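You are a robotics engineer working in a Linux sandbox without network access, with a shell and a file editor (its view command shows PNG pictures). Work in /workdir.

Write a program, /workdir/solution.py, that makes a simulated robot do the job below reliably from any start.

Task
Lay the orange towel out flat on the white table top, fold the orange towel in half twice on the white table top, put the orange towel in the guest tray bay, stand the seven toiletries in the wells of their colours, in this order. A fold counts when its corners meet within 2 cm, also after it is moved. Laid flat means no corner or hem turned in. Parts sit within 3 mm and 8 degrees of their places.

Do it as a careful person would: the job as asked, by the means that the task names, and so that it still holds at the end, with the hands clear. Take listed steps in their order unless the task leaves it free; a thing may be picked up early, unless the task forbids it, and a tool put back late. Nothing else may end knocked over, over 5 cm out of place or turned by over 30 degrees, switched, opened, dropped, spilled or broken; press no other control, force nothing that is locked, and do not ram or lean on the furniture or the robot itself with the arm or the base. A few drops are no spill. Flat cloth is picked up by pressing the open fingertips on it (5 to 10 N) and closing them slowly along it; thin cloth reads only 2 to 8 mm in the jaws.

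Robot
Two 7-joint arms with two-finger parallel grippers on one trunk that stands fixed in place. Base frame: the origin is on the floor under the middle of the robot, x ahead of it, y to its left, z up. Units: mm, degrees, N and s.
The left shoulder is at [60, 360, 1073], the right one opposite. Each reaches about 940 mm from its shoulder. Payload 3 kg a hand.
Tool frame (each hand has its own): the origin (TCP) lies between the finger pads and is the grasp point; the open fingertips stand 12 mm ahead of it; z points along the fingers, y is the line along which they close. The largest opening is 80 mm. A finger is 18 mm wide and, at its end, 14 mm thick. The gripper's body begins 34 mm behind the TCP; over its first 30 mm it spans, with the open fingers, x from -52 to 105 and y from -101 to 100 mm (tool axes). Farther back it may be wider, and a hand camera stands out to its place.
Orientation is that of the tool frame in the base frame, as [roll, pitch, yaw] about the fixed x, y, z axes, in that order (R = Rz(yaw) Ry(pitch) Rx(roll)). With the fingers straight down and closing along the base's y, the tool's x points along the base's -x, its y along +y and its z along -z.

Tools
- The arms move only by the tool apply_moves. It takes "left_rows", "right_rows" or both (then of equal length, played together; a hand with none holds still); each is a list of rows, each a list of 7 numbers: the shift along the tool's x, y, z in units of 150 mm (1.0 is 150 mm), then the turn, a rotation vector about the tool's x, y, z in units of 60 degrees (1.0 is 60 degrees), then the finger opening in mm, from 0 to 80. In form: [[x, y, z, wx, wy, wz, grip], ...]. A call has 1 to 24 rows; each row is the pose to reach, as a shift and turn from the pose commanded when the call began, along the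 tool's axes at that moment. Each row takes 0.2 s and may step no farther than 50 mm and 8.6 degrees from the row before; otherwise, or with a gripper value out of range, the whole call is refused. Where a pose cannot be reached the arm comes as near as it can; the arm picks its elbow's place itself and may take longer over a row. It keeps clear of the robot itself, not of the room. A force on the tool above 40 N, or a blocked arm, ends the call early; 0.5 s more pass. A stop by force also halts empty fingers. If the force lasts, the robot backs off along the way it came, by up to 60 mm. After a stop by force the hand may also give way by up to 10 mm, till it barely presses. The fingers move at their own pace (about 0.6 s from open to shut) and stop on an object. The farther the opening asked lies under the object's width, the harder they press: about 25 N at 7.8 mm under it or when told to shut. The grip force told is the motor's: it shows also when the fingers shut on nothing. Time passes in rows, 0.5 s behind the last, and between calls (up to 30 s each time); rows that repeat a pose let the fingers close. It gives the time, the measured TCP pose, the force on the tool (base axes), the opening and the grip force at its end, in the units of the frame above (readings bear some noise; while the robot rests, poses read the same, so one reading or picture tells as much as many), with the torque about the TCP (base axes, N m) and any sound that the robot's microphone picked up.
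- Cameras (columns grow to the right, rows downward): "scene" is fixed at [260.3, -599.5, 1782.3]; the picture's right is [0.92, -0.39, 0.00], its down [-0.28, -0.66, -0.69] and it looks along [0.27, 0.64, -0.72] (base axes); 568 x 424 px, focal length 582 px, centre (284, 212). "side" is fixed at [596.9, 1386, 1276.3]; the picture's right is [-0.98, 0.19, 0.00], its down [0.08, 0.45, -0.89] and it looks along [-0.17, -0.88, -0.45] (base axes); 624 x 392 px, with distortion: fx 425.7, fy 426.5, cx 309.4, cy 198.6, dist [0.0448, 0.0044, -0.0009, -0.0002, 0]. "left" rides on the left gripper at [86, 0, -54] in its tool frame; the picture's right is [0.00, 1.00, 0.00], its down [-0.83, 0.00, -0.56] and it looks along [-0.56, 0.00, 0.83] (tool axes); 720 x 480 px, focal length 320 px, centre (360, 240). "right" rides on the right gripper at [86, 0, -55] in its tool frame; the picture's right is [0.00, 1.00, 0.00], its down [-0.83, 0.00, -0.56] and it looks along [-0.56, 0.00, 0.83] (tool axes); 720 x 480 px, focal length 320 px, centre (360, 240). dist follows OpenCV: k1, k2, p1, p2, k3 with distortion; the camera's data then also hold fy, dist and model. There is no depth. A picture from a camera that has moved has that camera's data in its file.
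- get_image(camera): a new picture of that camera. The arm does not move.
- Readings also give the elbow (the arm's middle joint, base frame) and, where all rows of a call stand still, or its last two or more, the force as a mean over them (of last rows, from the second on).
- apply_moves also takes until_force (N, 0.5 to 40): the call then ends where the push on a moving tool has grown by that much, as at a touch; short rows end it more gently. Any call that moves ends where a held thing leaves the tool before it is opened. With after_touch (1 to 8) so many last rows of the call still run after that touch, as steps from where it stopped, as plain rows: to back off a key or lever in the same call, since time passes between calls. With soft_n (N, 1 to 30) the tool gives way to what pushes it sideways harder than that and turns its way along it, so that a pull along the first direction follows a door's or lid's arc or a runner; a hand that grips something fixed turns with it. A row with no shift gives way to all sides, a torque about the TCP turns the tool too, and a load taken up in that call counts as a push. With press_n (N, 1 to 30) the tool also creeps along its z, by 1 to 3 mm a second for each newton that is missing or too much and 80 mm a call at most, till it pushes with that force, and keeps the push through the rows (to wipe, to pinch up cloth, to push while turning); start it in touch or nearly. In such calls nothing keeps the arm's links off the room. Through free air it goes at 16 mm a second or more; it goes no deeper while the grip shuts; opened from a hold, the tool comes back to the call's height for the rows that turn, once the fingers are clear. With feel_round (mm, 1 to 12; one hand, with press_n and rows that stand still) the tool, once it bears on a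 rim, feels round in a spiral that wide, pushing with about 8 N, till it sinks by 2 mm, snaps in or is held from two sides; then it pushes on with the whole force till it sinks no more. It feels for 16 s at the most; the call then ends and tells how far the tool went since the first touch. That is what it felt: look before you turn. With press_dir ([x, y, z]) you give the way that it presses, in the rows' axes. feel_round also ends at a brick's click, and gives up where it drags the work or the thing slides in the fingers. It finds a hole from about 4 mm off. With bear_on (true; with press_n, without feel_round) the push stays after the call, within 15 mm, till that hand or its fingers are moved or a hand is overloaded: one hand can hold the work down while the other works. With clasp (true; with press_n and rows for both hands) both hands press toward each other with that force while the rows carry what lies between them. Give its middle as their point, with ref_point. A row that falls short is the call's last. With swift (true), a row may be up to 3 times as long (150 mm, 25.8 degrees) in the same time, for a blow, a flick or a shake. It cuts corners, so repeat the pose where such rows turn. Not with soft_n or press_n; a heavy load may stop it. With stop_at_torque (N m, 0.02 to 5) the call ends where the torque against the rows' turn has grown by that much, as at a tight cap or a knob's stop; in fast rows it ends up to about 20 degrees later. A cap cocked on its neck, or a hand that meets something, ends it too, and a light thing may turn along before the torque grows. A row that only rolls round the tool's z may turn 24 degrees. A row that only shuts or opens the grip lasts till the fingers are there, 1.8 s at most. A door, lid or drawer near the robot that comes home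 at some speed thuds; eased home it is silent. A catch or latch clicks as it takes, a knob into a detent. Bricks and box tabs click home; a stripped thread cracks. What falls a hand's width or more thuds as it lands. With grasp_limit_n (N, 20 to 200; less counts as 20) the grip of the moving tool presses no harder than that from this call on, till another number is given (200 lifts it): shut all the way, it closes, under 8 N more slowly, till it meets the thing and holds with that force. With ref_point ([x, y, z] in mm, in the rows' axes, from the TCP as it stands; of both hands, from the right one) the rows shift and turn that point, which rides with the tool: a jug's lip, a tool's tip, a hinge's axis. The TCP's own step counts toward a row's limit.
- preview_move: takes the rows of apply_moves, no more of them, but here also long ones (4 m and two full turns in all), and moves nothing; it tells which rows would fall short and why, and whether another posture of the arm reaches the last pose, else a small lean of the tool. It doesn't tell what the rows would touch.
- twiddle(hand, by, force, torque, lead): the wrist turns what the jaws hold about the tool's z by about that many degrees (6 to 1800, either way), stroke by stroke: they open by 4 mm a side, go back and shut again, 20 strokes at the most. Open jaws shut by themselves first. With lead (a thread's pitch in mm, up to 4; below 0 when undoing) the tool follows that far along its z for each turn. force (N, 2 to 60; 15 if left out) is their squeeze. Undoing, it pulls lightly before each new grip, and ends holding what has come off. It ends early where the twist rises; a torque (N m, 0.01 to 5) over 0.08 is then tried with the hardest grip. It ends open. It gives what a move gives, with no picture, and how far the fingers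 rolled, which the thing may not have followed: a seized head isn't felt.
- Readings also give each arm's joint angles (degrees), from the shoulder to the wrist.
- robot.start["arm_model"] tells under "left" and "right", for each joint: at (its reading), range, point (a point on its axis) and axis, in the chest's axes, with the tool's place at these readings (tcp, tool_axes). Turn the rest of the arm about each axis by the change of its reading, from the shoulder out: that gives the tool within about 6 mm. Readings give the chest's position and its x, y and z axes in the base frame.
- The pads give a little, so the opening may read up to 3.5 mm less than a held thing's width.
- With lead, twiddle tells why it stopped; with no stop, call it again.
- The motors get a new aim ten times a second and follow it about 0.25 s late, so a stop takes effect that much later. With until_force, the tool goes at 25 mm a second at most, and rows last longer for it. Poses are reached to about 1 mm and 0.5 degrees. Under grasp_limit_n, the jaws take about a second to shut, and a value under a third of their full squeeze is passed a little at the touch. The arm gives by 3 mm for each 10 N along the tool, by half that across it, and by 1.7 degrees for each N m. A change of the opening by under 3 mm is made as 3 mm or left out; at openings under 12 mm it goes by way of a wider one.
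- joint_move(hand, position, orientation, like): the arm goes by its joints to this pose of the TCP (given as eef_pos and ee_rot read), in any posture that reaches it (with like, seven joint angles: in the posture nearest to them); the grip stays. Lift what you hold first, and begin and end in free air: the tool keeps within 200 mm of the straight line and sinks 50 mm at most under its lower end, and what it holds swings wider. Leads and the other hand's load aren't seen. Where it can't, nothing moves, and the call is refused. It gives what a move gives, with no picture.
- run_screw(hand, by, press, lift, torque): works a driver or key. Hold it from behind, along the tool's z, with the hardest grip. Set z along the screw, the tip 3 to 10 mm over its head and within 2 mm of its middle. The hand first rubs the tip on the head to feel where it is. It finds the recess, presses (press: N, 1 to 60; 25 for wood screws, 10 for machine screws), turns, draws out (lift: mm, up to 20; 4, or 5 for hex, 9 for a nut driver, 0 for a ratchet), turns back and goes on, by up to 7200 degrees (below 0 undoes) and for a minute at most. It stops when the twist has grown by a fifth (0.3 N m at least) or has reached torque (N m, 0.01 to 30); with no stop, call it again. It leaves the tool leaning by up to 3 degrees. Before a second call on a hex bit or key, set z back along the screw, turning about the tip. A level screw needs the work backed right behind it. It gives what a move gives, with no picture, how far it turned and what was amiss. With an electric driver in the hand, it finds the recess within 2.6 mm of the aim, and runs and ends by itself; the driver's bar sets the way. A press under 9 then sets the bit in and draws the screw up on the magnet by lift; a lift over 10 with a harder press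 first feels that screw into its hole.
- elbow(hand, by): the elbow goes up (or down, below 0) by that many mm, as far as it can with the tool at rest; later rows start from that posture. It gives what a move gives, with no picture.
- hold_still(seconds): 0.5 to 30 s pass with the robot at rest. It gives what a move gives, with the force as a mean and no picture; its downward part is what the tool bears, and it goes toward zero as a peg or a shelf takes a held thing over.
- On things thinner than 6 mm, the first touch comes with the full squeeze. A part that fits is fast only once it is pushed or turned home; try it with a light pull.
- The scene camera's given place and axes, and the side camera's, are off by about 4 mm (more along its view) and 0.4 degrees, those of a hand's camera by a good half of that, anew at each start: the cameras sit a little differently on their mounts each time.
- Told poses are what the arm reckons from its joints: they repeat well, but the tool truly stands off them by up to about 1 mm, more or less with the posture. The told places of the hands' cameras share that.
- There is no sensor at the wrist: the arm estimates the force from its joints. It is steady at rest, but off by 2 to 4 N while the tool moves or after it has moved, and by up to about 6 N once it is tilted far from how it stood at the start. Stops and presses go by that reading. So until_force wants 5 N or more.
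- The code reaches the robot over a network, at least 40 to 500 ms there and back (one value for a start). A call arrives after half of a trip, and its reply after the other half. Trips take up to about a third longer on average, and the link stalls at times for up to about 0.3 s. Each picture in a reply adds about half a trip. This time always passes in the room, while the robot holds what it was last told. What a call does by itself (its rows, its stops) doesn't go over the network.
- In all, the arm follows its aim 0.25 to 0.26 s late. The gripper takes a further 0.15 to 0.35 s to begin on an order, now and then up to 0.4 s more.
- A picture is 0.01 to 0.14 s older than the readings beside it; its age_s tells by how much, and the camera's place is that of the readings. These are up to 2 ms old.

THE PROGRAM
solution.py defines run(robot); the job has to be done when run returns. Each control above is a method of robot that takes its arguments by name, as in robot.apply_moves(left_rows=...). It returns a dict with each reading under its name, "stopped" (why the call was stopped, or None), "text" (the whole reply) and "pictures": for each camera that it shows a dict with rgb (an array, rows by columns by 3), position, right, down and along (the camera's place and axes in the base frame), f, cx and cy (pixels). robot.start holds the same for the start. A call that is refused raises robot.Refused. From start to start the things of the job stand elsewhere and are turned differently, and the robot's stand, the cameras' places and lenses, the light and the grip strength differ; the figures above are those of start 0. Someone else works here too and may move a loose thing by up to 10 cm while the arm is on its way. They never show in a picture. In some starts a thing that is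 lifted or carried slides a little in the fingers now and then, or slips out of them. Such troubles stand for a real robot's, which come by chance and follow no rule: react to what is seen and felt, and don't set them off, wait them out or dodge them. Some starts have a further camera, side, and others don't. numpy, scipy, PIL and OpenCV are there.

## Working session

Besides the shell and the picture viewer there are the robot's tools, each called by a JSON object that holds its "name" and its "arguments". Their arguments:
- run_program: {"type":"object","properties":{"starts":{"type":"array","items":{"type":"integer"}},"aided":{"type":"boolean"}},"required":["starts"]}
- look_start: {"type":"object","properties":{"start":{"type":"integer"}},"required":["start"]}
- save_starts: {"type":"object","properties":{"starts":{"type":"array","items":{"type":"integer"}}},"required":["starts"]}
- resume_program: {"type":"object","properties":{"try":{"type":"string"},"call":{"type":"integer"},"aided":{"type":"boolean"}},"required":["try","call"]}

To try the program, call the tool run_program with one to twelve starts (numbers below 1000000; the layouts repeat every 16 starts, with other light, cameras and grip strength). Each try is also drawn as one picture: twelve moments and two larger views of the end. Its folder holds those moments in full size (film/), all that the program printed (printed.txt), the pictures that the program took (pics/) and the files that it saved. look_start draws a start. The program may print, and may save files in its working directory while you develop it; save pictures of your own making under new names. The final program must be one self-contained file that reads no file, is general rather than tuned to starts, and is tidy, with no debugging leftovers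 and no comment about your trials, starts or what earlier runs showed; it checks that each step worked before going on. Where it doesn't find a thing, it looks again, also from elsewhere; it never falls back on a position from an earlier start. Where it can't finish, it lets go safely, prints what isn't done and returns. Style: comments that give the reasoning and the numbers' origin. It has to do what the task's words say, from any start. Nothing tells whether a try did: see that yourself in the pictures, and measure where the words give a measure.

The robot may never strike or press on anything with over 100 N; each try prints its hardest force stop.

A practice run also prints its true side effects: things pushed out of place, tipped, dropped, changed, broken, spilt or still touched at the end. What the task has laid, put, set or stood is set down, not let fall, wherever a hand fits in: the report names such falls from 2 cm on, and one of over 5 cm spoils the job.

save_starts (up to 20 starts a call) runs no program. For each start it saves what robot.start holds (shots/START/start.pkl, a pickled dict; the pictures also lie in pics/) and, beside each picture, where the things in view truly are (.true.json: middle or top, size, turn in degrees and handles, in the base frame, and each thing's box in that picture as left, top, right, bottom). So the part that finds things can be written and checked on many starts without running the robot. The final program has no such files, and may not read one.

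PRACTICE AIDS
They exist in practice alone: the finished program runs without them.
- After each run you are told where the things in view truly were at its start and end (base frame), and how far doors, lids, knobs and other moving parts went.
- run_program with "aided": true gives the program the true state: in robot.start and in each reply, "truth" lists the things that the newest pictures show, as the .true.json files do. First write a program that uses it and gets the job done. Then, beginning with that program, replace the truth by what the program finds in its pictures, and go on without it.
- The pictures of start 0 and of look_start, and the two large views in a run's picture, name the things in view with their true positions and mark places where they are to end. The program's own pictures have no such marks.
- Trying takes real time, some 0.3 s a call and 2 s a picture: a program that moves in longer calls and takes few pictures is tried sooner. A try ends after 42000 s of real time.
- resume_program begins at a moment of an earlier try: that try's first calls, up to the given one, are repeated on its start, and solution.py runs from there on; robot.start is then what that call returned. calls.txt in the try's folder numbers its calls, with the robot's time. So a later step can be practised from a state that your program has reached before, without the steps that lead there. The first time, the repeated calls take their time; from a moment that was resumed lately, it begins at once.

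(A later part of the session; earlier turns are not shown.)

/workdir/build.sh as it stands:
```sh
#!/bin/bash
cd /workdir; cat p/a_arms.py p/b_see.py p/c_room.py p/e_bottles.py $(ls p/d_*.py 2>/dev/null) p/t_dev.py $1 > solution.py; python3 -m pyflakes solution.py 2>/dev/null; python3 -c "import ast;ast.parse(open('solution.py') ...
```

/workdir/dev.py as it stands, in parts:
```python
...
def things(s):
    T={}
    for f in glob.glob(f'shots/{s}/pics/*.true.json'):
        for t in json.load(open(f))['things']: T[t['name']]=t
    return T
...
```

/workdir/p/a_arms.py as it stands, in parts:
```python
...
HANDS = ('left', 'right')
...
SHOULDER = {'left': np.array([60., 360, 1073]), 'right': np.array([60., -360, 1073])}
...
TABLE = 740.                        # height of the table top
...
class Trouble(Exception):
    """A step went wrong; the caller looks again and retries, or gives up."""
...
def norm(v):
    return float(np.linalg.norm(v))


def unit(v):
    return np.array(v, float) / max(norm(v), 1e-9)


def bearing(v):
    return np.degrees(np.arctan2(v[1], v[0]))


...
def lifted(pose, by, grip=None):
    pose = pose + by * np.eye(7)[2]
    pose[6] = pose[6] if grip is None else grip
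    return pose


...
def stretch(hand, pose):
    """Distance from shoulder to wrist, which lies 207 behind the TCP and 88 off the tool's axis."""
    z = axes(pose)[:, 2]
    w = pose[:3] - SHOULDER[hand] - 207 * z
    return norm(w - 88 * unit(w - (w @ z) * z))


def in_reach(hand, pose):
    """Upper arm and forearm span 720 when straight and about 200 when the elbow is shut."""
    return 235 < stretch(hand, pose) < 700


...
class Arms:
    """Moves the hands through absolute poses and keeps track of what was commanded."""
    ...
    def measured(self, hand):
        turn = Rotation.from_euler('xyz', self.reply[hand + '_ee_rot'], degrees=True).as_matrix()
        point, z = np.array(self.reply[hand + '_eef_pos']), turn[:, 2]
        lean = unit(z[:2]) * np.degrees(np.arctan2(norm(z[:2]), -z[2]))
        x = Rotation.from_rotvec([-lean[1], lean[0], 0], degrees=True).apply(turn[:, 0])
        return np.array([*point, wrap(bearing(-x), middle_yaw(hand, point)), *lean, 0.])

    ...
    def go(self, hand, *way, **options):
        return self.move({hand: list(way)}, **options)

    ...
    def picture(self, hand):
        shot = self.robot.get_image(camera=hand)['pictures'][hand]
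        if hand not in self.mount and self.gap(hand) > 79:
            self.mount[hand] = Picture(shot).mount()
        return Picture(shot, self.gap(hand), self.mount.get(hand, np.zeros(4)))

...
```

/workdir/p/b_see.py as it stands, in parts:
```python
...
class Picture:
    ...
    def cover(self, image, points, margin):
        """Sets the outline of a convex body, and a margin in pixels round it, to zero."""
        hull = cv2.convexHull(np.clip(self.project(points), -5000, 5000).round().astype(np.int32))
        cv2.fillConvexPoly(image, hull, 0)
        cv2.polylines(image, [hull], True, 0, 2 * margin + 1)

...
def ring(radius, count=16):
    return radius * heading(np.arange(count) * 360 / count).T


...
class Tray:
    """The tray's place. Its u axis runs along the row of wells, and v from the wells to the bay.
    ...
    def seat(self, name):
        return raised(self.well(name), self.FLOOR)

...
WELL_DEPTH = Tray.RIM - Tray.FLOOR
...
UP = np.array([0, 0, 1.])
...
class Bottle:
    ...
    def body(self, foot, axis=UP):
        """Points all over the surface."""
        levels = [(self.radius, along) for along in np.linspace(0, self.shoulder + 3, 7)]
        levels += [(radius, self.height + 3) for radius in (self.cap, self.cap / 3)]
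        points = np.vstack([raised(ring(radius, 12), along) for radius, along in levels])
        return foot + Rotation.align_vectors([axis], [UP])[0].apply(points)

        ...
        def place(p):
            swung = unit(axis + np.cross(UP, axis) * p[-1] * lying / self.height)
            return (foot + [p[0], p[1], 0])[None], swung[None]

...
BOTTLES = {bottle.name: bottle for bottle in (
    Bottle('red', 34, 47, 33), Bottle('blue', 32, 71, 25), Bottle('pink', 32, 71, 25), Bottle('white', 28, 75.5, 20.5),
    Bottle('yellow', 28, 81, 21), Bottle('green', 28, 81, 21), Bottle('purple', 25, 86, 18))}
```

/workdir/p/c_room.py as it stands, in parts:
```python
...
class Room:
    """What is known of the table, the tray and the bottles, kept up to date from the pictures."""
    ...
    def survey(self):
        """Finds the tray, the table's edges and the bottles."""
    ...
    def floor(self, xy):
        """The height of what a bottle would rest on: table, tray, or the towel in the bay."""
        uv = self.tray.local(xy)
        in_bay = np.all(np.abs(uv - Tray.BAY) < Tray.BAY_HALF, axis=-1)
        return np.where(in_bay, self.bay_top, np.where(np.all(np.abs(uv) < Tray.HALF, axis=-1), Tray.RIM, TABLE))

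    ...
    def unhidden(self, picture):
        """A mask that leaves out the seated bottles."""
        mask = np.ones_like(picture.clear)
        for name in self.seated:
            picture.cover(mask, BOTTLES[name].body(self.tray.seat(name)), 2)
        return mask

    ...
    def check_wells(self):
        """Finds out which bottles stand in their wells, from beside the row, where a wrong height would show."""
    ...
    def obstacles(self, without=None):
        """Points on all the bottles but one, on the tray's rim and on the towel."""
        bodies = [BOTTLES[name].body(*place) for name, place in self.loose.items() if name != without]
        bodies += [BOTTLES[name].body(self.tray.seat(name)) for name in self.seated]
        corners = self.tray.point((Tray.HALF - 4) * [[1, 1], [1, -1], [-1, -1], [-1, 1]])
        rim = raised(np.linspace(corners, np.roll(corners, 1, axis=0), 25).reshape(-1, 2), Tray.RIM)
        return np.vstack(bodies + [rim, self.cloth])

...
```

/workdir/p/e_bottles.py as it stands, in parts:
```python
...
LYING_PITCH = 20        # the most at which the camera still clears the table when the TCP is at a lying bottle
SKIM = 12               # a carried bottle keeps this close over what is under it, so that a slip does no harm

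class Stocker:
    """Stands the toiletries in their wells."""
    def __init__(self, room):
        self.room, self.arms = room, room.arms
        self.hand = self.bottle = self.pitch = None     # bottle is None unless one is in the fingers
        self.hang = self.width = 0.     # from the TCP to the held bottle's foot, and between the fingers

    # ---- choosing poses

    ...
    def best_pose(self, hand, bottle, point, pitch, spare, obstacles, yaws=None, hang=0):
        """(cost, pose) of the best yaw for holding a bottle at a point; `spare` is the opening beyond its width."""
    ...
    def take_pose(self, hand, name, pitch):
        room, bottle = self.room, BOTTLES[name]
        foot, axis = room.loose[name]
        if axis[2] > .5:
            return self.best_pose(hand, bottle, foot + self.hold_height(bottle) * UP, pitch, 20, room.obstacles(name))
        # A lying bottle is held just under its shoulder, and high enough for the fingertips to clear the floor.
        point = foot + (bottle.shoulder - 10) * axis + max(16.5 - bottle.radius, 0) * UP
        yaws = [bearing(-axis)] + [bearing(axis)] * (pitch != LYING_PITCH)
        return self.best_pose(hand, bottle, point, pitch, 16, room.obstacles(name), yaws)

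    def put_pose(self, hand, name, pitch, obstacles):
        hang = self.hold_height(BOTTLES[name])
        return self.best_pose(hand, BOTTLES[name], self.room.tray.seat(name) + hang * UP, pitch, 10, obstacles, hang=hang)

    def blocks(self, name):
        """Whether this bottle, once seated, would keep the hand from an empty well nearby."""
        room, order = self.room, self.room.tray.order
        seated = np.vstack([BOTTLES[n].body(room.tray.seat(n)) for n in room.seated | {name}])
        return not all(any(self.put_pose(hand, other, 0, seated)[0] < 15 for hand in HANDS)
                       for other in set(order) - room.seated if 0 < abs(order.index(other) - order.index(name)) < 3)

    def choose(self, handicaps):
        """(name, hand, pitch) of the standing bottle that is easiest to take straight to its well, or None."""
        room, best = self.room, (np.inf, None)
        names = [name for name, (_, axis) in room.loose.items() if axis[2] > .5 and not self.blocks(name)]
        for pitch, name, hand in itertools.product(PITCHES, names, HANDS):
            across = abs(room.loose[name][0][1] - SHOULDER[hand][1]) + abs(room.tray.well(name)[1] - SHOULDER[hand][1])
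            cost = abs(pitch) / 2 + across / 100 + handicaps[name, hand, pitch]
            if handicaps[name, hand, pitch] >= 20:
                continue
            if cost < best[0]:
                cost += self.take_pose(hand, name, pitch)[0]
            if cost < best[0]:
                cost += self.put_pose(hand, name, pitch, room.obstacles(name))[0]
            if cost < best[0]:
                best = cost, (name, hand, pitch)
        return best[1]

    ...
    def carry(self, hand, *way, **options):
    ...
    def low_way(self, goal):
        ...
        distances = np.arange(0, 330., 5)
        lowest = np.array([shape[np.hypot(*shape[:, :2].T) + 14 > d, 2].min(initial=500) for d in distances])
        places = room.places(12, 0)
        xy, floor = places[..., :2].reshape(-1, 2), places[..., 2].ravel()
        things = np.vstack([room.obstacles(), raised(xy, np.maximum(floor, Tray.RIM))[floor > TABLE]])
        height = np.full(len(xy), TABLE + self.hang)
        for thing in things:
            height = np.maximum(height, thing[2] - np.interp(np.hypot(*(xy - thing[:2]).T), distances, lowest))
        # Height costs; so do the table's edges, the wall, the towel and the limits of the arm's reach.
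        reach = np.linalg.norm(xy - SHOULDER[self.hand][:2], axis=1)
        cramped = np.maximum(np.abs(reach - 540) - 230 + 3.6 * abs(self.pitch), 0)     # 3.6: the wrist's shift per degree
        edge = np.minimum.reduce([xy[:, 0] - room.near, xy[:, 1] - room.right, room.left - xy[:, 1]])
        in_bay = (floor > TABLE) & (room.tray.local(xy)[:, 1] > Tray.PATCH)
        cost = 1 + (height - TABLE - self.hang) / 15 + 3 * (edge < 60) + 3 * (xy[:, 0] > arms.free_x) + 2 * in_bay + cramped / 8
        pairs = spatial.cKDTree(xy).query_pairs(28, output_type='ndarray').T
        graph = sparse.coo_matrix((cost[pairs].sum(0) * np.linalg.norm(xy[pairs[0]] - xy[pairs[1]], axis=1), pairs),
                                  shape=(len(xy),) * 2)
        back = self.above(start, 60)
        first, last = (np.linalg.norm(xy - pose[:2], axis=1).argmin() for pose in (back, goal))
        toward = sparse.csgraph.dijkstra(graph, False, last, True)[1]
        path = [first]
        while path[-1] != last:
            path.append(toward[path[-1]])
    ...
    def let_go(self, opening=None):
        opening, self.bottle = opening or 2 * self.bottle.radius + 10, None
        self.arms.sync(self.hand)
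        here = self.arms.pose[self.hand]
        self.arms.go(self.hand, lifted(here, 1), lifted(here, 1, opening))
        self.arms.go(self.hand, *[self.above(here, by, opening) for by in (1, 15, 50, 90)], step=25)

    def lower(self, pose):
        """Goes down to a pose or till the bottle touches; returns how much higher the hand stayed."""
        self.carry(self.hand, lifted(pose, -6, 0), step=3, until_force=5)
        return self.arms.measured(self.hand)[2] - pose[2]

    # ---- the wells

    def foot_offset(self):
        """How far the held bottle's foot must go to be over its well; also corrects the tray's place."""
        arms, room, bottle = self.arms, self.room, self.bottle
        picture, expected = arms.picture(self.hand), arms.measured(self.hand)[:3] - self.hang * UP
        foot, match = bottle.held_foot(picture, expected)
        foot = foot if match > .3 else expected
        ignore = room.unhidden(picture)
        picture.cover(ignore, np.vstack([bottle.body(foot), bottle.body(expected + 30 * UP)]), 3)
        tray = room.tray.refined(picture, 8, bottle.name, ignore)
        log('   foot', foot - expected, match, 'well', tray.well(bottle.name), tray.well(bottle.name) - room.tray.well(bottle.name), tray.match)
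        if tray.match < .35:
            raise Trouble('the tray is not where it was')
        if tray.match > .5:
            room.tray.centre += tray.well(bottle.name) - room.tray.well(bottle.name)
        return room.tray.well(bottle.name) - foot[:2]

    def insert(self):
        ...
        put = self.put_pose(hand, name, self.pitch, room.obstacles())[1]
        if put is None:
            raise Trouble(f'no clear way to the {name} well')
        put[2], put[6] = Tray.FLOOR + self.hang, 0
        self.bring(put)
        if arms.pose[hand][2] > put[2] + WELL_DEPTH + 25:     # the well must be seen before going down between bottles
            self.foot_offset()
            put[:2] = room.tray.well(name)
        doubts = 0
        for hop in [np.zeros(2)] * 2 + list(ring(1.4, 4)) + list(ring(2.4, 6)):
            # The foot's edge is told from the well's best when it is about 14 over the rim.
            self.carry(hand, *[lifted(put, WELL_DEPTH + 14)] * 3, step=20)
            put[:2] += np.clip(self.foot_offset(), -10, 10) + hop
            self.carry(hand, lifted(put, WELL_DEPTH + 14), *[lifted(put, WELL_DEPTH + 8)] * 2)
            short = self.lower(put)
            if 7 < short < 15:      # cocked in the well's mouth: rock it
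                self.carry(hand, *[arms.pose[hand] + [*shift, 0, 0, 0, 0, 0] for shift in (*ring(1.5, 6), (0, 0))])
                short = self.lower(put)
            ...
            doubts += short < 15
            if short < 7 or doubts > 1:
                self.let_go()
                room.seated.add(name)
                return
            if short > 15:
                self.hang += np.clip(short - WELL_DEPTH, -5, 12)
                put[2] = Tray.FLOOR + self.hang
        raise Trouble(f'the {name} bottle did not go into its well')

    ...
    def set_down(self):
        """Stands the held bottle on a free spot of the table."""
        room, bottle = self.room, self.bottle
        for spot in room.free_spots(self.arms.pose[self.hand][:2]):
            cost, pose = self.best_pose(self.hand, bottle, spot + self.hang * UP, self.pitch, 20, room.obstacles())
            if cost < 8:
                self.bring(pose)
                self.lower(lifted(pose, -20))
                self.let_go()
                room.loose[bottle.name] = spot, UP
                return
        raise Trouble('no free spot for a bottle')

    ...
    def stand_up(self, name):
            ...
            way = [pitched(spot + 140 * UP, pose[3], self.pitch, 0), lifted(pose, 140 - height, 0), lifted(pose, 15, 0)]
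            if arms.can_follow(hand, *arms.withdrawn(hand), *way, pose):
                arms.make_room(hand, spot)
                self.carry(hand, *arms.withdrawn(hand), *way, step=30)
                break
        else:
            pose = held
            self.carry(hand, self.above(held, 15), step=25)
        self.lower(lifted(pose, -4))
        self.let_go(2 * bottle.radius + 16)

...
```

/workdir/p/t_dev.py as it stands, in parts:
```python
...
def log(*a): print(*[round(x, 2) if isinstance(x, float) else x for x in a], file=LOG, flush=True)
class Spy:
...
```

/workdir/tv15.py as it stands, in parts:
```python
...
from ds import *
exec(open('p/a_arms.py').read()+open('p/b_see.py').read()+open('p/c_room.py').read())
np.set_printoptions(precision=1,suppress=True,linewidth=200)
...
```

```bash
cd /workdir && grep -n -e "purple" -e ^choice -e short runs/029_start37/log.txt | sed -n '4,30p' | cut -c1-150; python3 - <<'EOF'
p='/workdir/p/a_arms.py'; s=open(p).read()
s=s.replace('''    """Upper arm and forearm span 720 when straight and about 200 when the elbow is shut."""
    return 235 < stretch(hand, pose) < 700''','''    """Upper arm and forearm span 719 when straight and 241 when the elbow is as shut as the robot lets it go."""
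    return 243 < stretch(hand, pose) < 708''')
open(p,'w').write(s)
p='/workdir/p/e_bottles.py'; s=open(p).read()
old=s[s.index("    def blocks(self, name):"):s.index("        for pitch, name, hand in itertools.product(PITCHES, names, HANDS):\n            across")]
new='''    def effort(self, name, seated):
        """How awkward it is to reach this bottle's well between the seated ones."""
        tray = self.room.tray
        near = frozenset(n for n in seated if abs(tray.order.index(n) - tray.order.index(name)) < 3)
        if (name, near) not in self.efforts:
            bodies = np.vstack([BOTTLES[n].body(tray.seat(n)) for n in near] + [np.zeros(3)])
            self.efforts[name, near] = min(100, *(abs(pitch) / 2 + self.put_pose(hand, name, pitch, bodies)[0]
                                                  for pitch in PITCHES for hand in HANDS))
        return self.efforts[name, near]

    def harm(self, name):
        """How much this bottle, once seated, would be in the way at the empty wells."""
        seated = self.room.seated
        return sum(max(self.effort(other, seated | {name}) - self.effort(other, seated) - 6, 0)
                   for other in BOTTLES.keys() - seated - {name})

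    def choose(self, handicaps):
        """(name, hand, pitch) of the standing bottle that is easiest to take straight to its well, or None."""
        room, best = self.room, (np.inf, None)
        harms = {name: self.harm(name) for name in BOTTLES.keys() - room.seated}
        names = [name for name, (_, axis) in room.loose.items() if axis[2] > .5 and harms[name] == min(harms.values())]
'''
s=s.replace(old,new)
s=s.replace("between the fingers\n","between the fingers\n        self.efforts = {}\n",1)
old=s[s.index("        doubts = 0\n"):s.index("        raise Trouble(f'the {name} bottle did not go into its well')")]
new='''        doubts, play = 0, 2.5
        for hop in [np.zeros(2)] * 3 + list(ring(1.4, 4)) + list(ring(2.4, 6)):
            # The foot's edge is told from the well's best when it is about 14 over the rim.
            short = self.lower(lifted(put, WELL_DEPTH + 14), 5) + WELL_DEPTH + 14
            if short < WELL_DEPTH + 17:
                self.carry(hand, lifted(put, WELL_DEPTH + 14))
                put[:2] += self.foot_offset(play) + hop
                self.carry(hand, *[lifted(put, WELL_DEPTH + 14)] * 2)
                short = self.lower(put)
            if 7 < short < 15:      # cocked in the well's mouth: rock it
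                self.carry(hand, *[arms.pose[hand] + [*shift, 0, 0, 0, 0, 0] for shift in (*ring(1.5, 6), (0, 0))])
                short = self.lower(put)
            log('   short', short)
            # The bottle may have slid in the fingers; a depth that repeats is the well's floor.
            doubts += short < 15
            if short < 7 or doubts > 1:
                self.let_go()
                room.seated.add(name)
                return
            if short > 15:          # on the rim, which tells how low the foot truly hangs
                self.hang, play = self.hang + short - WELL_DEPTH, 10
                put[2] = Tray.FLOOR + self.hang
            self.carry(hand, lifted(arms.pose[hand], 8), lifted(put, WELL_DEPTH + 14))
'''
s=s.replace(old,new)
old=s[s.index("    def lower(self, pose):"):s.index("    # ---- the wells")]
new='''    def lower(self, pose, step=3):
        """Goes down to a pose or till the bottle touches; returns how much higher the hand stayed."""
        self.carry(self.hand, lifted(pose, 0, 0), step=step, until_force=5)
        return self.arms.measured(self.hand)[2] - pose[2]

'''
s=s.replace(old,new)
s=s.replace("self.lower(lifted(pose, -20))","self.lower(lifted(pose, -26))").replace("self.lower(lifted(pose, -4))","self.lower(lifted(pose, -10))")
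s=s.replace('''    def foot_offset(self):
        """How far the held bottle's foot must go to be over its well; also corrects the tray's place."""''','''    def foot_offset(self, play=2.5):
        """How far the held bottle's foot must go to be over its well; also corrects the tray's place.

        A foot that has slid down looks like one that is nearer to the camera, so only `play` of that is believed.
        """''')
s=s.replace('''        foot = foot if match > .3 else expected
        ignore = room.unhidden(picture)
        picture.cover(ignore, np.vstack([bottle.body(foot), bottle.body(expected + 30 * UP)]), 3)
''','''        ignore = room.unhidden(picture)
        picture.cover(ignore, np.vstack([bottle.body(foot), bottle.body(expected + 30 * UP)]), 3)
        foot = expected + unit(foot - expected) * min(norm(foot - expected), play) * (match > .3)
''')
open(p,'w').write(s)
EOF
cat > tb1.py <<'EOF'
import time
exec(open('p/a_arms.py').read()+open('p/b_see.py').read()+open('p/c_room.py').read()+open('p/e_bottles.py').read())
np.set_printoptions(precision=1,suppress=True,linewidth=200)
order=['red','white','purple','pink','blue','yellow','green']
for tc in ((565,-60),(565,-10),(565,40),(615,-60),(715,-60)):
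    class A: free_x=tc[0]+328-230
    r=Room(A); r.near,r.far,r.right,r.left=tc[0]-328,tc[0]+328,tc[1]-598,tc[1]+598; r.tray=Tray((tc[0]-125,tc[1]-290),0,order)
    s=Stocker(r); t=time.time()
    print(tc,[(n,round(s.effort(n,set()),1),round(s.harm(n),1)) for n in order],round(time.time()-t,1))
    print('   ',[(h,p,round(s.put_pose(h,'red',p,r.obstacles())[0],1)) for h in HANDS for p in PITCHES])
    r.seated={'red'}; print('   ',[(n,round(s.effort(n,r.seated),1),round(s.harm(n),1)) for n in order[1:]])
EOF
python3 tb1.py | sed 's/np.float64//g'
```

```text
40:choice ('blue', 'right', 0) []
58:   short -0.5
61:choice ('green', 'right', 12) []
77:   short 0.0
80:choice ('purple', 'right', 12) []
87:     TRUTH purple bath foam miniature [509.0, -423.0, 793.0] 21
89:     TRUTH purple bath foam miniature [382.0, -357.0, 811.0] 21
94:     TRUTH purple bath foam miniature [385.0, -359.0, 811.0] 27
96:     TRUTH purple bath foam miniature [371.0, -349.0, 789.0] 75
97:   short -5.2
99:     TRUTH purple bath foam miniature [378.0, -340.0, 778.0] 90
101:choice ('yellow', 'right', 22) []
116:   well purple [11.2 15.6  0. ] 0.06
135:choice ('red', 'right', 22) []
155:   short -0.8
180:choice ('white', 'right', -15) []
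198:   short -0.3
219:choice None []
251:choice ('yellow', 'right', 0) []
272:   short 0.0
293:choice None []
302:   well purple [10.6 16.2  0. ] 0.07
322:choice None ['purple']
326:TROUBLE the lying purple bottle cannot be grasped
335:   well purple [10.9 16.6  0. ] 0.04
336:choice None ['purple']
340:TROUBLE the lying purple bottle cannot be grasped
(565, -60) [('red', (12.5), 0), ('white', (7.5), (7.8)), ('purple', (0.0), (89.3)), ('pink', (0.0), 0), ('blue', (0.0), 0), ('yellow', (0.0), 0), ('green', (0.0), 0)] 1.4
    [('left', 0, inf), ('left', 12, inf), ('left', -15, inf), ('left', 22, inf), ('left', -25, inf), ('left', 30, (1.7)), ('right', 0, inf), ('right', 12, inf), ('right', -15, inf), ('right', 22, (3.7)), ('right', -25, (0.0)), ('right', 30, (3.3))]
    [('white', (8.2), 0), ('purple', (0.0), (88.7)), ('pink', (0.0), 0), ('blue', (0.0), 0), ('yellow', (0.0), 0), ('green', (0.0), 0)]
(565, -10) [('red', (7.0), 0), ('white', (7.5), 0), ('purple', (0.0), (2.8)), ('pink', (0.0), 0), ('blue', (0.0), 0), ('yellow', (0.0), 0), ('green', (0.0), 0)] 1.7
    [('left', 0, inf), ('left', 12, (1.0)), ('left', -15, (3.3)), ('left', 22, (0.3)), ('left', -25, (3.3)), ('left', 30, (0.3)), ('right', 0, inf), ('right', 12, inf), ('right', -15, inf), ('right', 22, (5.0)), ('right', -25, (0.0)), ('right', 30, (4.0))]
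    [('white', (8.2), 0), ('purple', (0.0), (2.8)), ('pink', (0.0), 0), ('blue', (0.0), 0), ('yellow', (0.0), 0), ('green', (0.0), 0)]
(565, 40) [('red', (0.0), 0), ('white', (0.0), (0.0)), ('purple', (0.0), (2.8)), ('pink', (0.0), 0), ('blue', (0.0), 0), ('yellow', (0.0), 0), ('green', (0.0), 0)] 1.8
    [('left', 0, (0.0)), ('left', 12, (0.0)), ('left', -15, (0.0)), ('left', 22, (0.0)), ('left', -25, (0.3)), ('left', 30, (0.0)), ('right', 0, inf), ('right', 12, inf), ('right', -15, inf), ('right', 22, inf), ('right', -25, (0.0)), ('right', 30, (4.3))]
    [('white', (1.3), 0), ('purple', (0.0), (3.1)), ('pink', (0.0), 0), ('blue', (0.0), 0), ('yellow', (0.0), 0), ('green', (0.0), 0)]
(615, -60) [('red', (7.5), 0), ('white', (0.0), (86.5)), ('purple', (0.0), (3.8)), ('pink', (0.0), 0), ('blue', (0.0), 0), ('yellow', (0.0), 0), ('green', (0.0), 0)] 1.5
    [('left', 0, inf), ('left', 12, inf), ('left', -15, inf), ('left', 22, inf), ('left', -25, inf), ('left', 30, inf), ('right', 0, inf), ('right', 12, (3.0)), ('right', -15, (0.0)), ('right', 22, (2.7)), ('right', -25, (0.0)), ('right', 30, (2.3))]
    [('white', (1.3), 0), ('purple', (0.0), (3.1)), ('pink', (0.0), 0), ('blue', (0.0), 0), ('yellow', (0.0), 0), ('green', (0.0), 0)]
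(715, -60) [('red', (0.0), 0), ('white', (0.0), (0.0)), ('purple', (0.0), (2.8)), ('pink', (0.0), 0), ('blue', (0.0), 0), ('yellow', (0.0), 0), ('green', (0.0), 0)] 1.5
    [('left', 0, inf), ('left', 12, inf), ('left', -15, inf), ('left', 22, inf), ('left', -25, inf), ('left', 30, inf), ('right', 0, (0.0)), ('right', 12, (0.0)), ('right', -15, (0.0)), ('right', 22, (0.0)), ('right', -25, (0.0)), ('right', 30, (0.3))]
    [('white', (1.3), 0), ('purple', (0.0), (3.1)), ('pink', (0.0), 0), ('blue', (0.0), 0), ('yellow', (0.0), 0), ('green', (0.0), 0)]
```

```bash
cd /workdir && sed -n '80,99p' runs/029_start37/log.txt | cut -c1-170; grep -h "TRUTH" runs/02[6789]*/log.txt | awk '$NF>3 && $NF<80' | wc -l; for f in runs/02[6789]*/log.txt; do awk -v f=$f '/TRUTH/ && !/tray/ && $NF>3 && $NF<80 {if(!(($2) in s)){s[$2]=1; print f, NR, $0}}' $f; done | cut -c1-120; ls runs/029_start37/pics | sed -n '18,30p' | tr '\n' ' '
```

```text
choice ('purple', 'right', 12) []
[50] apply 2s t=102.8  R [ 764.5 -182.6  859.4] [-180.   12. -170.] F [ 1.5 -1.5  0.1] gap 80.0 [  1  42  15  94 -19  34  16] 
[51] get_i 1s t=None {'camera': 'right'} 
[52] apply 1s t=105.0  R [ 763.1 -183.4  859.6] [-180.   12. -170.] F [ 1.3 -1.  -0.4] gap 44.9 [  1  42  15  94 -19  34  16] 
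[53] apply 2s t=107.9 {'until_force': 6} R [ 774.3 -183.5  804. ] [-180.   12. -170.] F [ 0.1 -0.6  0.9] gap 44.9 [  2  50  14  89 -22  32  17] 
[54] apply 1s t=109.8  R [ 774.3 -183.4  804.1] [-180.   12. -170.] F [ 0.3 -1.3  0.5] gap 24.6 [  2  50  14  89 -22  32  17] 
[55] apply 5s t=115.5  R [ 512.  -438.8  828. ] [-180.   12.  -78.] F [ 0.7 -0.8  0.1] gap 23.4 [-74  28  57 141 -26  32 -98] 
     TRUTH purple bath foam miniature [509.0, -423.0, 793.0] 21
[56] apply 2s t=118.8  R [ 393.7 -367.8  845.8] [180.  12. -40.] F [-0.1  1.   1.1] gap 23.4 [-104   22   92  160  -30   35 -124] 
     TRUTH purple bath foam miniature [382.0, -357.0, 811.0] 21
[57] apply 1s t=120.0  R [ 394.1 -368.   845.7] [180.  12. -40.] F [-0.9  0.4  5.2] gap 23.4 [-104   22   91  160  -29   35 -124] 
[58] get_i 1s t=None {'camera': 'right'} 
   foot [0. 0. 0.] 0.09 well [ 396. -370.] [ 1.9 -1.7] 0.91
[59] apply 1s t=121.7  R [ 399.2 -371.5  843.9] [180.  12. -40.] F [ 2.3 -3.6 17.6] gap 23.4 [-102   22   89  159  -29   35 -125] 
     TRUTH purple bath foam miniature [385.0, -359.0, 811.0] 27
[60] apply 3s t=124.8 {'until_force': 5} R [ 395.8 -370.3  804.9] [180.  12. -40.] F [-0.3 -0.9  2.8] gap 23.4 [ -81   22   66  159  -33   28 -122] 
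     TRUTH purple bath foam miniature [371.0, -349.0, 789.0] 75
   short -5.2
[61] apply 1s t=126.4  R [ 395.9 -370.1  805.4] [180.  12. -40.] F [-0.5 -0.6  0.4] gap 35.5 [ -82   22   67  159  -33   28 -123] 
     TRUTH purple bath foam miniature [378.0, -340.0, 778.0] 90
127
runs/026_start32/log.txt 96      TRUTH red face cream pot [297.0, -67.0, 790.0] 7
runs/026_start32/log.txt 200      TRUTH white hand wash miniature [348.0, -66.0, 809.0] 5
runs/026_start35/log.txt 100      TRUTH red face cream pot [402.0, -465.0, 791.0] 4
runs/026_start36/log.txt 393      TRUTH red face cream pot [349.0, -418.0, 791.0] 6
runs/026_start40/log.txt 105      TRUTH blue shower gel miniature [531.0, -468.0, 802.0] 5
runs/026_start40/log.txt 172      TRUTH red face cream pot [436.0, -479.0, 892.0] 12
runs/026_start43/log.txt 138      TRUTH white hand wash miniature [733.0, 18.0, 780.0] 4
runs/027_start32/log.txt 77      TRUTH red face cream pot [301.0, -68.0, 790.0] 5
runs/027_start34/log.txt 90      TRUTH white hand wash miniature [355.0, -365.0, 806.0] 6
runs/027_start36/log.txt 142      TRUTH red face cream pot [367.0, -215.0, 788.0] 73
runs/027_start39/log.txt 242      TRUTH blue shower gel miniature [586.0, -367.0, 784.0] 4
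runs/027_start42/log.txt 118      TRUTH white hand wash miniature [642.0, -605.0, 787.0] 8
runs/028_start40/log.txt 188      TRUTH red face cream pot [358.0, -470.0, 783.0] 8
runs/028_start42/log.txt 47      TRUTH white hand wash miniature [719.0, -539.0, 780.0] 5
runs/029_start37/log.txt 87      TRUTH purple bath foam miniature [509.0, -423.0, 793.0] 21
013_right.png 016_right.json 016_right.png 025_right.json 025_right.png 033_right.json 033_right.png 042_right.json 042_right.png 050_right.json 050_right.png 058_right.json 058_right.png 
```

```bash
cd /workdir && grep -h "   foot" runs/02[789]*/log.txt | sed 's/.*\] \([0-9.-]*\) well.*/\1/' | awk '{print int($1*10)/10}' | sort -n | uniq -c | tr '\n' ';'; python3 - <<'EOF'
p='/workdir/p/e_bottles.py'; s=open(p).read()
s=s.replace("SKIM = 12               # a carried bottle keeps this close over what is under it, so that a slip does no harm",
"SKIM = 22               # a carried bottle's height over what is under it: room to slide a little, but no long fall")
old=s[s.index("        # A lying bottle is held just under"):s.index("    def put_pose")]
new='''        # A lying bottle is held just under its shoulder, and high enough for the fingertips to clear the floor.
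        # If it is only to be laid elsewhere, it may be held either way round, and near its foot too.
        only_moved = pitch != LYING_PITCH
        points = [foot + along * axis + max(16.5 - bottle.radius, 0) * UP for along in (bottle.shoulder - 10, 16)[:1 + only_moved]]
        yaws = (bearing(-axis), bearing(axis))[:1 + only_moved]
        return min((self.best_pose(hand, bottle, point, pitch, 16, room.obstacles(name), yaws) for point in points),
                   key=operator.itemgetter(0))

'''
s=s.replace(old,new)
s=s.replace("        foot = expected + unit(foot - expected) * min(norm(foot - expected), play) * (match > .3)\n","        foot = expected + unit(foot - expected) * min(norm(foot - expected), play)\n")
s=s.replace('''        if tray.match < .35:
            raise Trouble('the tray is not where it was')
        if tray.match > .5:''','''        if tray.match < .3 or match < .25:
            raise Trouble('the tray has been moved, or the bottle hangs askew')
        if tray.match > .5:''')
open(p,'w').write(s)
EOF
cat > p/t_lying.py <<'EOF'
def run(robot):
    arms = Arms(Spy(robot)); room = Room(arms)
    try:
        for h in HANDS: arms.go(h, dict(grip=80))
        room.survey(); room.check_wells(); room.upset = set(BOTTLES); room.loose = {}
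        Stocker(room).run()
    except Exception as e:
        log(traceback.format_exc()); print('FAIL', repr(e))
EOF
./build.sh p/t_lying.py
```

```text
      2 -0.1;      1 0;      2 0.2;      1 0.4;      3 0.5;     11 0.7;     81 0.8;    165 0.9;
```

{"name": "resume_program", "arguments": {"try": "027_start42", "call": 45, "aided": true}}

```text
start 42: the program ran to its end; ended at 529 s after 190 calls; force stops 0; side effects: none; picture: runs/030_start42/film.png
truly, at the start (base frame, mm): orange towel middle [689.0, 71.0, 762.0], its own corners [[625.0, 48.0, 743.0], [682.0, -41.0, 744.0], [805.0, 195.0, 744.0], [581.0, 98.0, 763.0]], 27% lying open; white table top top [715.0, -60.0, 740.0], turned -90.0 degrees; guest tray bay top [590.0, -318.0, 746.0], turned -90.0 degrees; green shampoo miniature middle [793.0, -366.0, 782.0], turned -135.0 degrees; yellow conditioner miniature middle [883.0, -309.0, 782.0], turned 124.0 degrees; blue shower gel miniature middle [889.0, -125.0, 777.0], turned 74.0 degrees; pink body lotion miniature middle [838.0, -205.0, 777.0], turned -99.0 degrees; purple bath foam miniature middle [856.0, -439.0, 785.0], turned -33.0 degrees; white hand wash miniature middle [716.0, -174.0, 779.0], turned -153.0 degrees; red face cream pot middle [788.0, -57.0, 765.0], turned 176.0 degrees
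truly, at the end (base frame, mm): orange towel middle [689.0, 71.0, 762.0], its own corners [[625.0, 48.0, 743.0], [682.0, -41.0, 744.0], [805.0, 195.0, 744.0], [581.0, 98.0, 763.0]], 27% lying open; white table top top [715.0, -60.0, 740.0], turned -90.0 degrees; guest tray bay top [590.0, -318.0, 746.0], turned -90.0 degrees; green shampoo miniature middle [725.0, -468.0, 788.0], turned -135.0 degrees; yellow conditioner miniature middle [679.0, -467.0, 788.0], turned 123.0 degrees; blue shower gel miniature middle [634.0, -469.0, 783.0], turned 95.0 degrees; pink body lotion miniature middle [779.0, -328.0, 756.0], turned 10.0 degrees; purple bath foam miniature middle [856.0, -439.0, 785.0], turned -33.0 degrees; white hand wash miniature middle [501.0, -468.0, 785.0], turned -153.0 degrees; red face cream pot middle [456.0, -468.0, 771.0], turned 176.0 degrees; bamboo guest tray middle [590.0, -350.0, 753.0], turned -90.0 degrees; hand towel middle [982.0, -105.0, 965.0], its own corners [[987.0, -246.0, 828.0], [994.0, 35.0, 835.0], [974.0, 27.0, 853.0], [974.0, -244.0, 859.0]], 8% lying open; folded pyjama top middle [637.0, 693.0, 771.0], turned -89.0 degrees; folded pyjama top middle [640.0, 698.0, 750.0], turned -91.0 degrees
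FAIL Trouble('not every toiletry stands in its well')
```

```bash
cd /workdir && grep -e ^choice -e TROUBLE -e lying -e PREVIEW  -e "limit at" -e "^    [a-z]" -e ^edges runs/030_start42/log.txt | cut -c1-230 | uniq -c | head -26
```

```text
      1 choice ('yellow', 'right', 12) ['pink']
      1 choice ('red', 'right', 12) ['pink']
      1 choice ('blue', 'right', 30) ['pink']
      1 choice None ['pink']
      1    lying [ 772.9 -293.4  756. ] [ 0.2 -1.   0. ] 0.54
      1 TROUBLE the lying pink bottle cannot be grasped
      1 choice None ['pink']
      1    lying [ 772.5 -293.5  756. ] [ 0.2 -1.   0. ] 0.52
      1 TROUBLE the lying pink bottle cannot be grasped
      1 choice None ['pink']
      1    lying [ 772.6 -293.6  756. ] [ 0.2 -1.   0. ] 0.53
      1 TROUBLE the lying pink bottle cannot be grasped
      1 choice None ['pink']
      1    lying [ 772.8 -293.4  756. ] [ 0.2 -1.   0. ] 0.51
      1 TROUBLE the lying pink bottle cannot be grasped
      1 choice None ['pink']
      1    lying [ 772.5 -293.2  756. ] [ 0.2 -1.   0. ] 0.52
      1 TROUBLE the lying pink bottle cannot be grasped
      1 choice None ['pink']
      1    lying [ 772.7 -293.9  756. ] [ 0.2 -1.   0. ] 0.54
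      1 TROUBLE the lying pink bottle cannot be grasped
      1 choice None ['pink']
      1    lying [ 772.9 -294.   756. ] [ 0.2 -1.   0. ] 0.52
      1 TROUBLE the lying pink bottle cannot be grasped
      1 choice None ['pink']
      1    lying [ 772.4 -293.6  756. ] [ 0.2 -1.   0. ] 0.53
```

```bash
cd /workdir && python3 - <<'EOF'
p='/workdir/p/e_bottles.py'; s=open(p).read()
old=s[s.index("        # Height costs; so do"):s.index("        pairs = spatial")]
new='''        # Height costs; so do the limits of the arm's reach, and places where a fallen bottle would be hard to get.
        reach = np.linalg.norm(xy - SHOULDER[self.hand][:2], axis=1)
        cramped = np.maximum(np.abs(reach - 540) - 230 + 3.6 * abs(self.pitch), 0)     # 3.6: the wrist's shift per degree
        space = np.minimum.reduce([spatial.cKDTree(things[:, :2]).query(xy)[0], xy[:, 0] - room.near,
                                   xy[:, 1] - room.right, room.left - xy[:, 1], room.far - 100 - xy[:, 0]])
        cost = 1 + (height - TABLE - self.hang) / 20 + np.maximum(80 - space, 0) / 25 + cramped / 8
'''
s=s.replace(old,new)
open(p,'w').write(s)
EOF
./build.sh p/t_lying.py
```

```text
(no output)
```

{"name": "resume_program", "arguments": {"try": "026_start41", "call": 96, "aided": true}}

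```text
start 41: the program ran to its end; ended at 999 s after 371 calls; force stops 0; side effects: none; picture: runs/031_start41/film.png
truly, at the start (base frame, mm): orange towel middle [511.0, 182.0, 760.0], its own corners [[444.0, 150.0, 743.0], [528.0, 68.0, 743.0], [594.0, 318.0, 744.0], [397.0, 205.0, 769.0]], 28% lying open; white table top top [615.0, -10.0, 740.0], turned -90.0 degrees; guest tray bay top [490.0, -268.0, 746.0], turned -90.0 degrees; green shampoo miniature middle [718.0, -147.0, 782.0], turned 12.0 degrees; yellow conditioner miniature middle [623.0, -101.0, 782.0], turned 28.0 degrees; blue shower gel miniature middle [706.0, -87.0, 777.0], turned 73.0 degrees; pink body lotion miniature middle [783.0, -281.0, 777.0], turned -7.0 degrees; purple bath foam miniature middle [753.0, -488.0, 785.0], turned 145.0 degrees; white hand wash miniature middle [695.0, -252.0, 779.0], turned -70.0 degrees; red face cream pot middle [791.0, -223.0, 765.0], turned 129.0 degrees
truly, at the end (base frame, mm): orange towel middle [511.0, 182.0, 760.0], its own corners [[444.0, 150.0, 743.0], [528.0, 68.0, 743.0], [594.0, 318.0, 744.0], [397.0, 205.0, 769.0]], 28% lying open; white table top top [615.0, -10.0, 740.0], turned -90.0 degrees; guest tray bay top [490.0, -268.0, 746.0], turned -90.0 degrees; green shampoo miniature middle [626.0, -417.0, 788.0], turned 2.0 degrees; yellow conditioner miniature middle [580.0, -417.0, 788.0], turned 27.0 degrees; blue shower gel miniature middle [541.0, -414.0, 784.0], turned 135.0 degrees; pink body lotion miniature middle [491.0, -417.0, 783.0], turned 122.0 degrees; purple bath foam miniature middle [444.0, -419.0, 790.0], turned 145.0 degrees; white hand wash miniature middle [400.0, -417.0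, 785.0], turned -69.0 degrees; red face cream pot middle [699.0, -230.0, 765.0], turned 131.0 degrees; bamboo guest tray middle [490.0, -300.0, 753.0], turned -90.0 degrees; folded pyjama top middle [537.0, 743.0, 771.0], turned -89.0 degrees; folded pyjama top middle [540.0, 748.0, 750.0], turned -91.0 degrees
FAIL Trouble('not every toiletry stands in its well')
```

```bash
cd /workdir && f=$(ls -d runs/031*)/log.txt; grep -e ^choice -e TROUBLE -e lying -e PREVIEW  -e "limit at" -e "^    [a-z]" -e ^edges $f | cut -c1-330 | uniq -c | head -26; grep -A32 -m1 "   lying" $f | cut -c1-200
```

```text
      1 choice ('white', 'right', 0) ['blue']
      1 choice ('pink', 'right', -15) ['blue']
      1 choice None ['blue']
      1    lying [719.8 -41.6 756. ] [-0.3 -0.9 -0. ] 0.56
      1    lying [721.7 -45.5 756. ] [-0.3 -1.   0. ] 0.63
      1 PREVIEW every row is in reach
      1 choice None ['blue']
      1    lying [726.4 -18.5 756. ] [ 0.1 -1.  -0. ] 0.61
      1    lying [729.9 -24.1 756. ] [ 0. -1.  0.] 0.57
      1 PREVIEW every row is in reach
      1 choice ('blue', 'right', 0) []
      1 TROUBLE the blue bottle is not where it was
      1 choice ('blue', 'right', 0) []
      1 TROUBLE the blue bottle is not where it was
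      1 choice ('blue', 'right', 12) []
      1 choice None []
      1 TROUBLE the fingers missed the red bottle
      1 choice ('blue', 'right', 12) []
      1 TROUBLE the blue bottle is not where it was
      1 choice ('blue', 'right', 0) []
      1 TROUBLE the blue bottle is not where it was
      1 choice ('blue', 'right', -15) []
      1 TROUBLE the blue bottle is not where it was
      1 choice ('blue', 'right', 12) []
      1 TROUBLE the blue bottle is not where it was
      1 choice ('blue', 'right', -15) []
   lying [719.8 -41.6 756. ] [-0.3 -0.9 -0. ] 0.56
[70] apply 2s t=320.0  R [702.4 -84.2 860.1] [-180.    0. -109.] F [-0.1  0.8 -0.3] gap 80.0 [ -2  45  30  90 -28  52 -32] 
[71] get_i 1s t=None {'camera': 'right'} 
   lying [721.7 -45.5 756. ] [-0.3 -1.   0. ] 0.63
[72] apply 1s t=322.8  R [705.9 -88.8 860.2] [-180.    0. -107.] F [-0.6  0.6 -0.7] gap 47.8 [ -2  46  31  90 -28  52 -35] 
[73] apply 3s t=327.8 {'until_force': 6} R [706.2 -88.5 756.6] [-180.    0. -107.] F [-0.7  0.8 -0.7] gap 47.8 [  0  57  27  86 -33  45 -33] 
[74] apply 1s t=329.8  R [706.4 -89.  756.9] [-180.    0. -107.] F [-0.7  0.7 -0.6] gap 31.0 [  0  57  27  86 -33  45 -33] 
[75] apply 2s t=331.6  R [706.2 -88.8 866.2] [-180.   -0. -107.] F [ 0.5  0.7 -0.8] gap 31.0 [ -2  45  31  89 -28  53 -35] 
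     TRUTH blue shower gel miniature [711.0, -73.0, 865.0] 90
[76] previ 0s t=None  
PREVIEW every row is in reach
[77] apply 2s t=334.9  R [733.2 -68.6 772.2] [-180.   -0.  -90.] F [ 0.1  1.4 -0.6] gap 31.0 [  2  61  30  76 -35  52 -50] 
     TRUTH blue shower gel miniature [733.0, -52.0, 771.0] 90
[78] apply 2s t=337.4 {'until_force': 5} R [734.2 -68.9 757. ] [-180.   -0.  -90.] F [ 0.7  1.4 -0.4] gap 30.8 [  2  63  30  74 -35  51 -50] row 8 (right hand): the force on the tool changed by as muc
     TRUTH blue shower gel miniature [734.0, -53.0, 756.0] 90
[79] apply 1s t=339.1  R [733.6 -68.6 758. ] [-180.   -0.  -90.] F [0.3 1.8 0.1] gap 47.8 [  2  63  30  75 -35  51 -50] 
     TRUTH blue shower gel miniature [731.0, -53.0, 756.0] 90
[80] apply 1s t=341.1  R [732.7 -69.5 847.2] [-180.   -0.  -90.] F [0.  1.2 0.2] gap 47.8 [  0  54  32  78 -31  57 -51] 
[81] apply 2s t=345.0  R [ 586.3 -440.1 1017.7] [180.   1. 180.] F [0.1 1.4 0. ] gap 80.0 [-32   0  23 126   0  52  -9] 
[82] get_i 1s t=None {'camera': 'right'} 
[83] apply 2s t=348.6  R [ 585.8 -219.8 1016.9] [180.   1. 180.] F [-0.1  1.9  0.8] gap 80.0 [-18   3  33 124  -2  53  17] 
[84] get_i 1s t=None {'camera': 'right'} 
[85] apply 2s t=352.1  R [ 585.9    0.6 1017.6] [180.   1. 180.] F [ 0.   1.1 -2.3] gap 80.0 [ -1  23  41 102 -17  60  46] 
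[86] get_i 1s t=None {'camera': 'right'} 
choice None ['blue']
[87] apply 2s t=356.0  R [712.7 -95.1 913.9] [ 180.  -16. -180.] F [ 0.8  1.6 -1.8] gap 80.0 [  1  52  31  66 -18  82  30] 
[88] get_i 1s t=None {'camera': 'right'} 
   lying [726.4 -18.5 756. ] [ 0.1 -1.  -0. ] 0.61
[89] apply 3s t=361.6  R [730.2 -64.7 859.7] [180.  20. -85.] F [-1.2  1.5  0.6] gap 80.0 [-19  61  52  84 -32  50 -61] 
[90] get_i 1s t=None {'camera': 'right'} 
   lying [729.9 -24.1 756. ] [ 0. -1.  0.] 0.57
[91] apply 1s t=364.4  R [731.5 -69.7 859.9] [180.  20. -87.] F [-1.   2.5  1.3] gap 47.8 [-19  60  52  86 -32  48 -59] 
[92] apply 3s t=369.4 {'until_force': 6} R [731.3 -70.7 756.7] [180.  20. -87.] F [-1.3 -0.4  2. ] gap 47.8 [-15  70  47  81 -36  42 -60] 
```

```bash
cd /workdir && f=$(ls -d runs/031*)/log.txt; grep -A52 "^\[92\]" $f | grep -v "   well" | cut -c1-175; grep -B8 -A2 -m1 "fingers missed" $f | cut -c1-175
```

```text
[92] apply 3s t=369.4 {'until_force': 6} R [731.3 -70.7 756.7] [180.  20. -87.] F [-1.3 -0.4  2. ] gap 47.8 [-15  70  47  81 -36  42 -60] 
[93] apply 1s t=371.4  R [731.3 -70.8 756.7] [180.  20. -87.] F [-1.3 -0.4  2. ] gap 31.2 [-15  70  47  81 -36  42 -60] 
[94] apply 2s t=373.2  R [731.  -70.5 865.6] [180.  20. -87.] F [-0.8  0.9 -0.2] gap 31.0 [-19  60  52  86 -32  49 -59] 
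     TRUTH blue shower gel miniature [730.0, -53.0, 865.0] 90
[95] previ 0s t=None  
PREVIEW every row is in reach
[96] apply 6s t=379.3  R [734.5 -69.7 879.9] [180.  20. 110.] F [-1.   0.2 -0.3] gap 31.0 [ 22  48   8  76 -30  63 112] 
     TRUTH blue shower gel miniature [741.0, -86.0, 879.0] 90
[97] apply 11s t=383.2  R [734.6 -70.4 803.7] [-180.  -66.  110.] F [-3.6  2.4  2. ] gap 31.0 [-15  78  44  63  22  68  64] 
     TRUTH blue shower gel miniature [735.0, -71.0, 786.0] 176
[98] apply 8s t=385.0 {'until_force': 5} R [734.8 -69.5 795.2] [-180.  -66.  110.] F [-2.9  2.7  2.8] gap 31.0 [-14  78  44  62  22  69  63] row 5 (right hand): the force on t
     TRUTH blue shower gel miniature [735.0, -70.0, 778.0] 176
[99] apply 2s t=386.5  R [734.5 -69.5 796.5] [-180.  -66.  110.] F [-2.6  2.8  2.5] gap 48.0 [-14  78  44  62  22  69  63] 
     TRUTH blue shower gel miniature [736.0, -72.0, 777.0] 180
[100] apply 6s t=388.6  R [734.2 -70.3 884.7] [-180.  -66.  110.] F [-2.4  2.1  0.5] gap 48.0 [-18  68  46  70  24  69  67] 
[101] apply 11s t=392.6  R [ 584.7 -440.1 1017.6] [180.   1. 180.] F [-0.4  1.4 -0.9] gap 78.0 [-58   0  49 127   0  52  -8] 
[102] get_i 1s t=None {'camera': 'right'} 
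[103] apply 2s t=395.9  R [ 585.7 -219.4 1017.2] [-180.    1.  180.] F [1.1 0.8 0.7] gap 78.0 [-48   5  64 124  -6  53  20] 
[104] get_i 1s t=None {'camera': 'right'} 
[105] apply 1s t=397.9  R [ 585.6 -219.5 1017.2] [180.   1. 180.] F [1.1 0.8 0.6] gap 78.0 [-48   5  64 124  -6  53  20] 
[106] apply 1s t=399.0  R [ 585.7 -219.5 1017.2] [180.   1. 180.] F [1.1 0.9 0.7] gap 78.0 [-48   5  64 124  -6  53  20] 
[107] joint 2s t=401.8 {'hand': 'right', 'position': [475.4627483992505, -249.13654933865206, 1000.0], 'orientation': [180, 0, 180], 'like': [14.940865197873958, -10, 0, 140, 
[108] apply 2s t=404.7  R [ 586.     1.2 1017.5] [ 180.    1. -180.] F [0.  1.2 0.6] gap 78.0 [ 25  18  11 103  -4  59  37] 
[109] get_i 1s t=None {'camera': 'right'} 
choice ('blue', 'right', 0) []
[110] apply 3s t=408.3  R [736.7 -73.8 859.5] [ 180.   -0. -180.] F [-0.6  0.8  1.5] gap 78.0 [18 48  6 79 -6 54 26] 
[111] get_i 1s t=None {'camera': 'right'} 
TROUBLE the blue bottle is not where it was
[112] apply 3s t=413.4  R [ 489.1 -293.1  966.7] [180. -34. -90.] F [-0.8  0.5 -1.2] gap 78.0 [ 12  -3   8 140 -36  62 -47] 
[113] get_i 1s t=None {'camera': 'right'} 
[114] apply 3s t=418.3  R [ 586.5 -439.8 1016.3] [ 180.    1. -180.] F [-0.5  1.3  0.4] gap 78.0 [ -2   1  -7 127   1  52  -9] 
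[115] get_i 1s t=None {'camera': 'right'} 
[116] apply 2s t=421.6  R [ 585.5 -219.2 1016.5] [ 180.    1. -180.] F [-1.   0.6  0.5] gap 78.0 [ 10   2   5 124   0  52  15] 
[117] get_i 1s t=None {'camera': 'right'} 
[118] apply 2s t=424.8  R [ 585.3    0.8 1017.4] [ 180.    1. -180.] F [0.1 0.1 0.5] gap 78.0 [ 23  18  13 103  -5  58  38] 
[119] get_i 1s t=None {'camera': 'right'} 
choice ('blue', 'right', 0) []
[120] apply 2s t=428.7  R [734.2 -70.2 859.2] [ 180.    0. -180.] F [0.2 0.1 0.7] gap 78.0 [17 47  8 79 -7 54 27] 
[121] get_i 1s t=None {'camera': 'right'} 
TROUBLE the blue bottle is not where it was
[122] apply 3s t=433.8  R [ 490.2 -294.3  966.7] [180. -34. -90.] F [-0.9 -0.7 -2.1] gap 78.0 [ 10  -3   9 140 -36  62 -48] 
[123] get_i 1s t=None {'camera': 'right'} 
[145] apply 2s t=482.5  R [ 789.3 -222.8  860.8] [ 180.   -0. -180.] F [-0.6  2.3 -0.3] gap 79.8 [ -7  52  24  75 -22  58  21] 
[146] get_i 1s t=None {'camera': 'right'} 
[147] apply 1s t=485.0  R [ 790.2 -224.5  861. ] [ 180.    0. -180.] F [-0.6  2.1 -0.6] gap 53.8 [ -7  52  24  75 -22  58  21] 
[148] apply 2s t=488.9 {'until_force': 6} R [ 790.5 -224.2  784.7] [ 180.   -0. -180.] F [ 0.2  1.4 -0.5] gap 53.8 [ -5  59  22  73 -24  52  22] 
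     TRUTH red face cream pot [699.0, -230.0, 765.0] 0
[149] apply 1s t=490.8  R [ 790.5 -224.2  784.6] [ 180.    0. -180.] F [ 0.3  1.4 -0.6] gap 0.0 [ -5  59  22  73 -24  52  22] 
[150] apply 1s t=492.6  R [ 790.4 -224.3  786. ] [ 180.    0. -180.] F [ 0.6  1.5 -0.8] gap 44.0 [ -5  59  22  73 -24  52  22] 
[151] apply 1s t=494.7  R [ 790.4 -224.4  874.4] [ 180.   -0. -180.] F [ 0.3  0.2 -0.5] gap 44.0 [ -6  50  23  75 -21  59  20] 
TROUBLE the fingers missed the red bottle
[152] apply 2s t=499.0  R [ 488.5 -294.7  967.5] [180. -34. -90.] F [ 0.3 -1.1 -0.4] gap 80.0 [-15  -4  35 140 -34  61 -49] 
[153] get_i 1s t=None {'camera': 'right'} 
```

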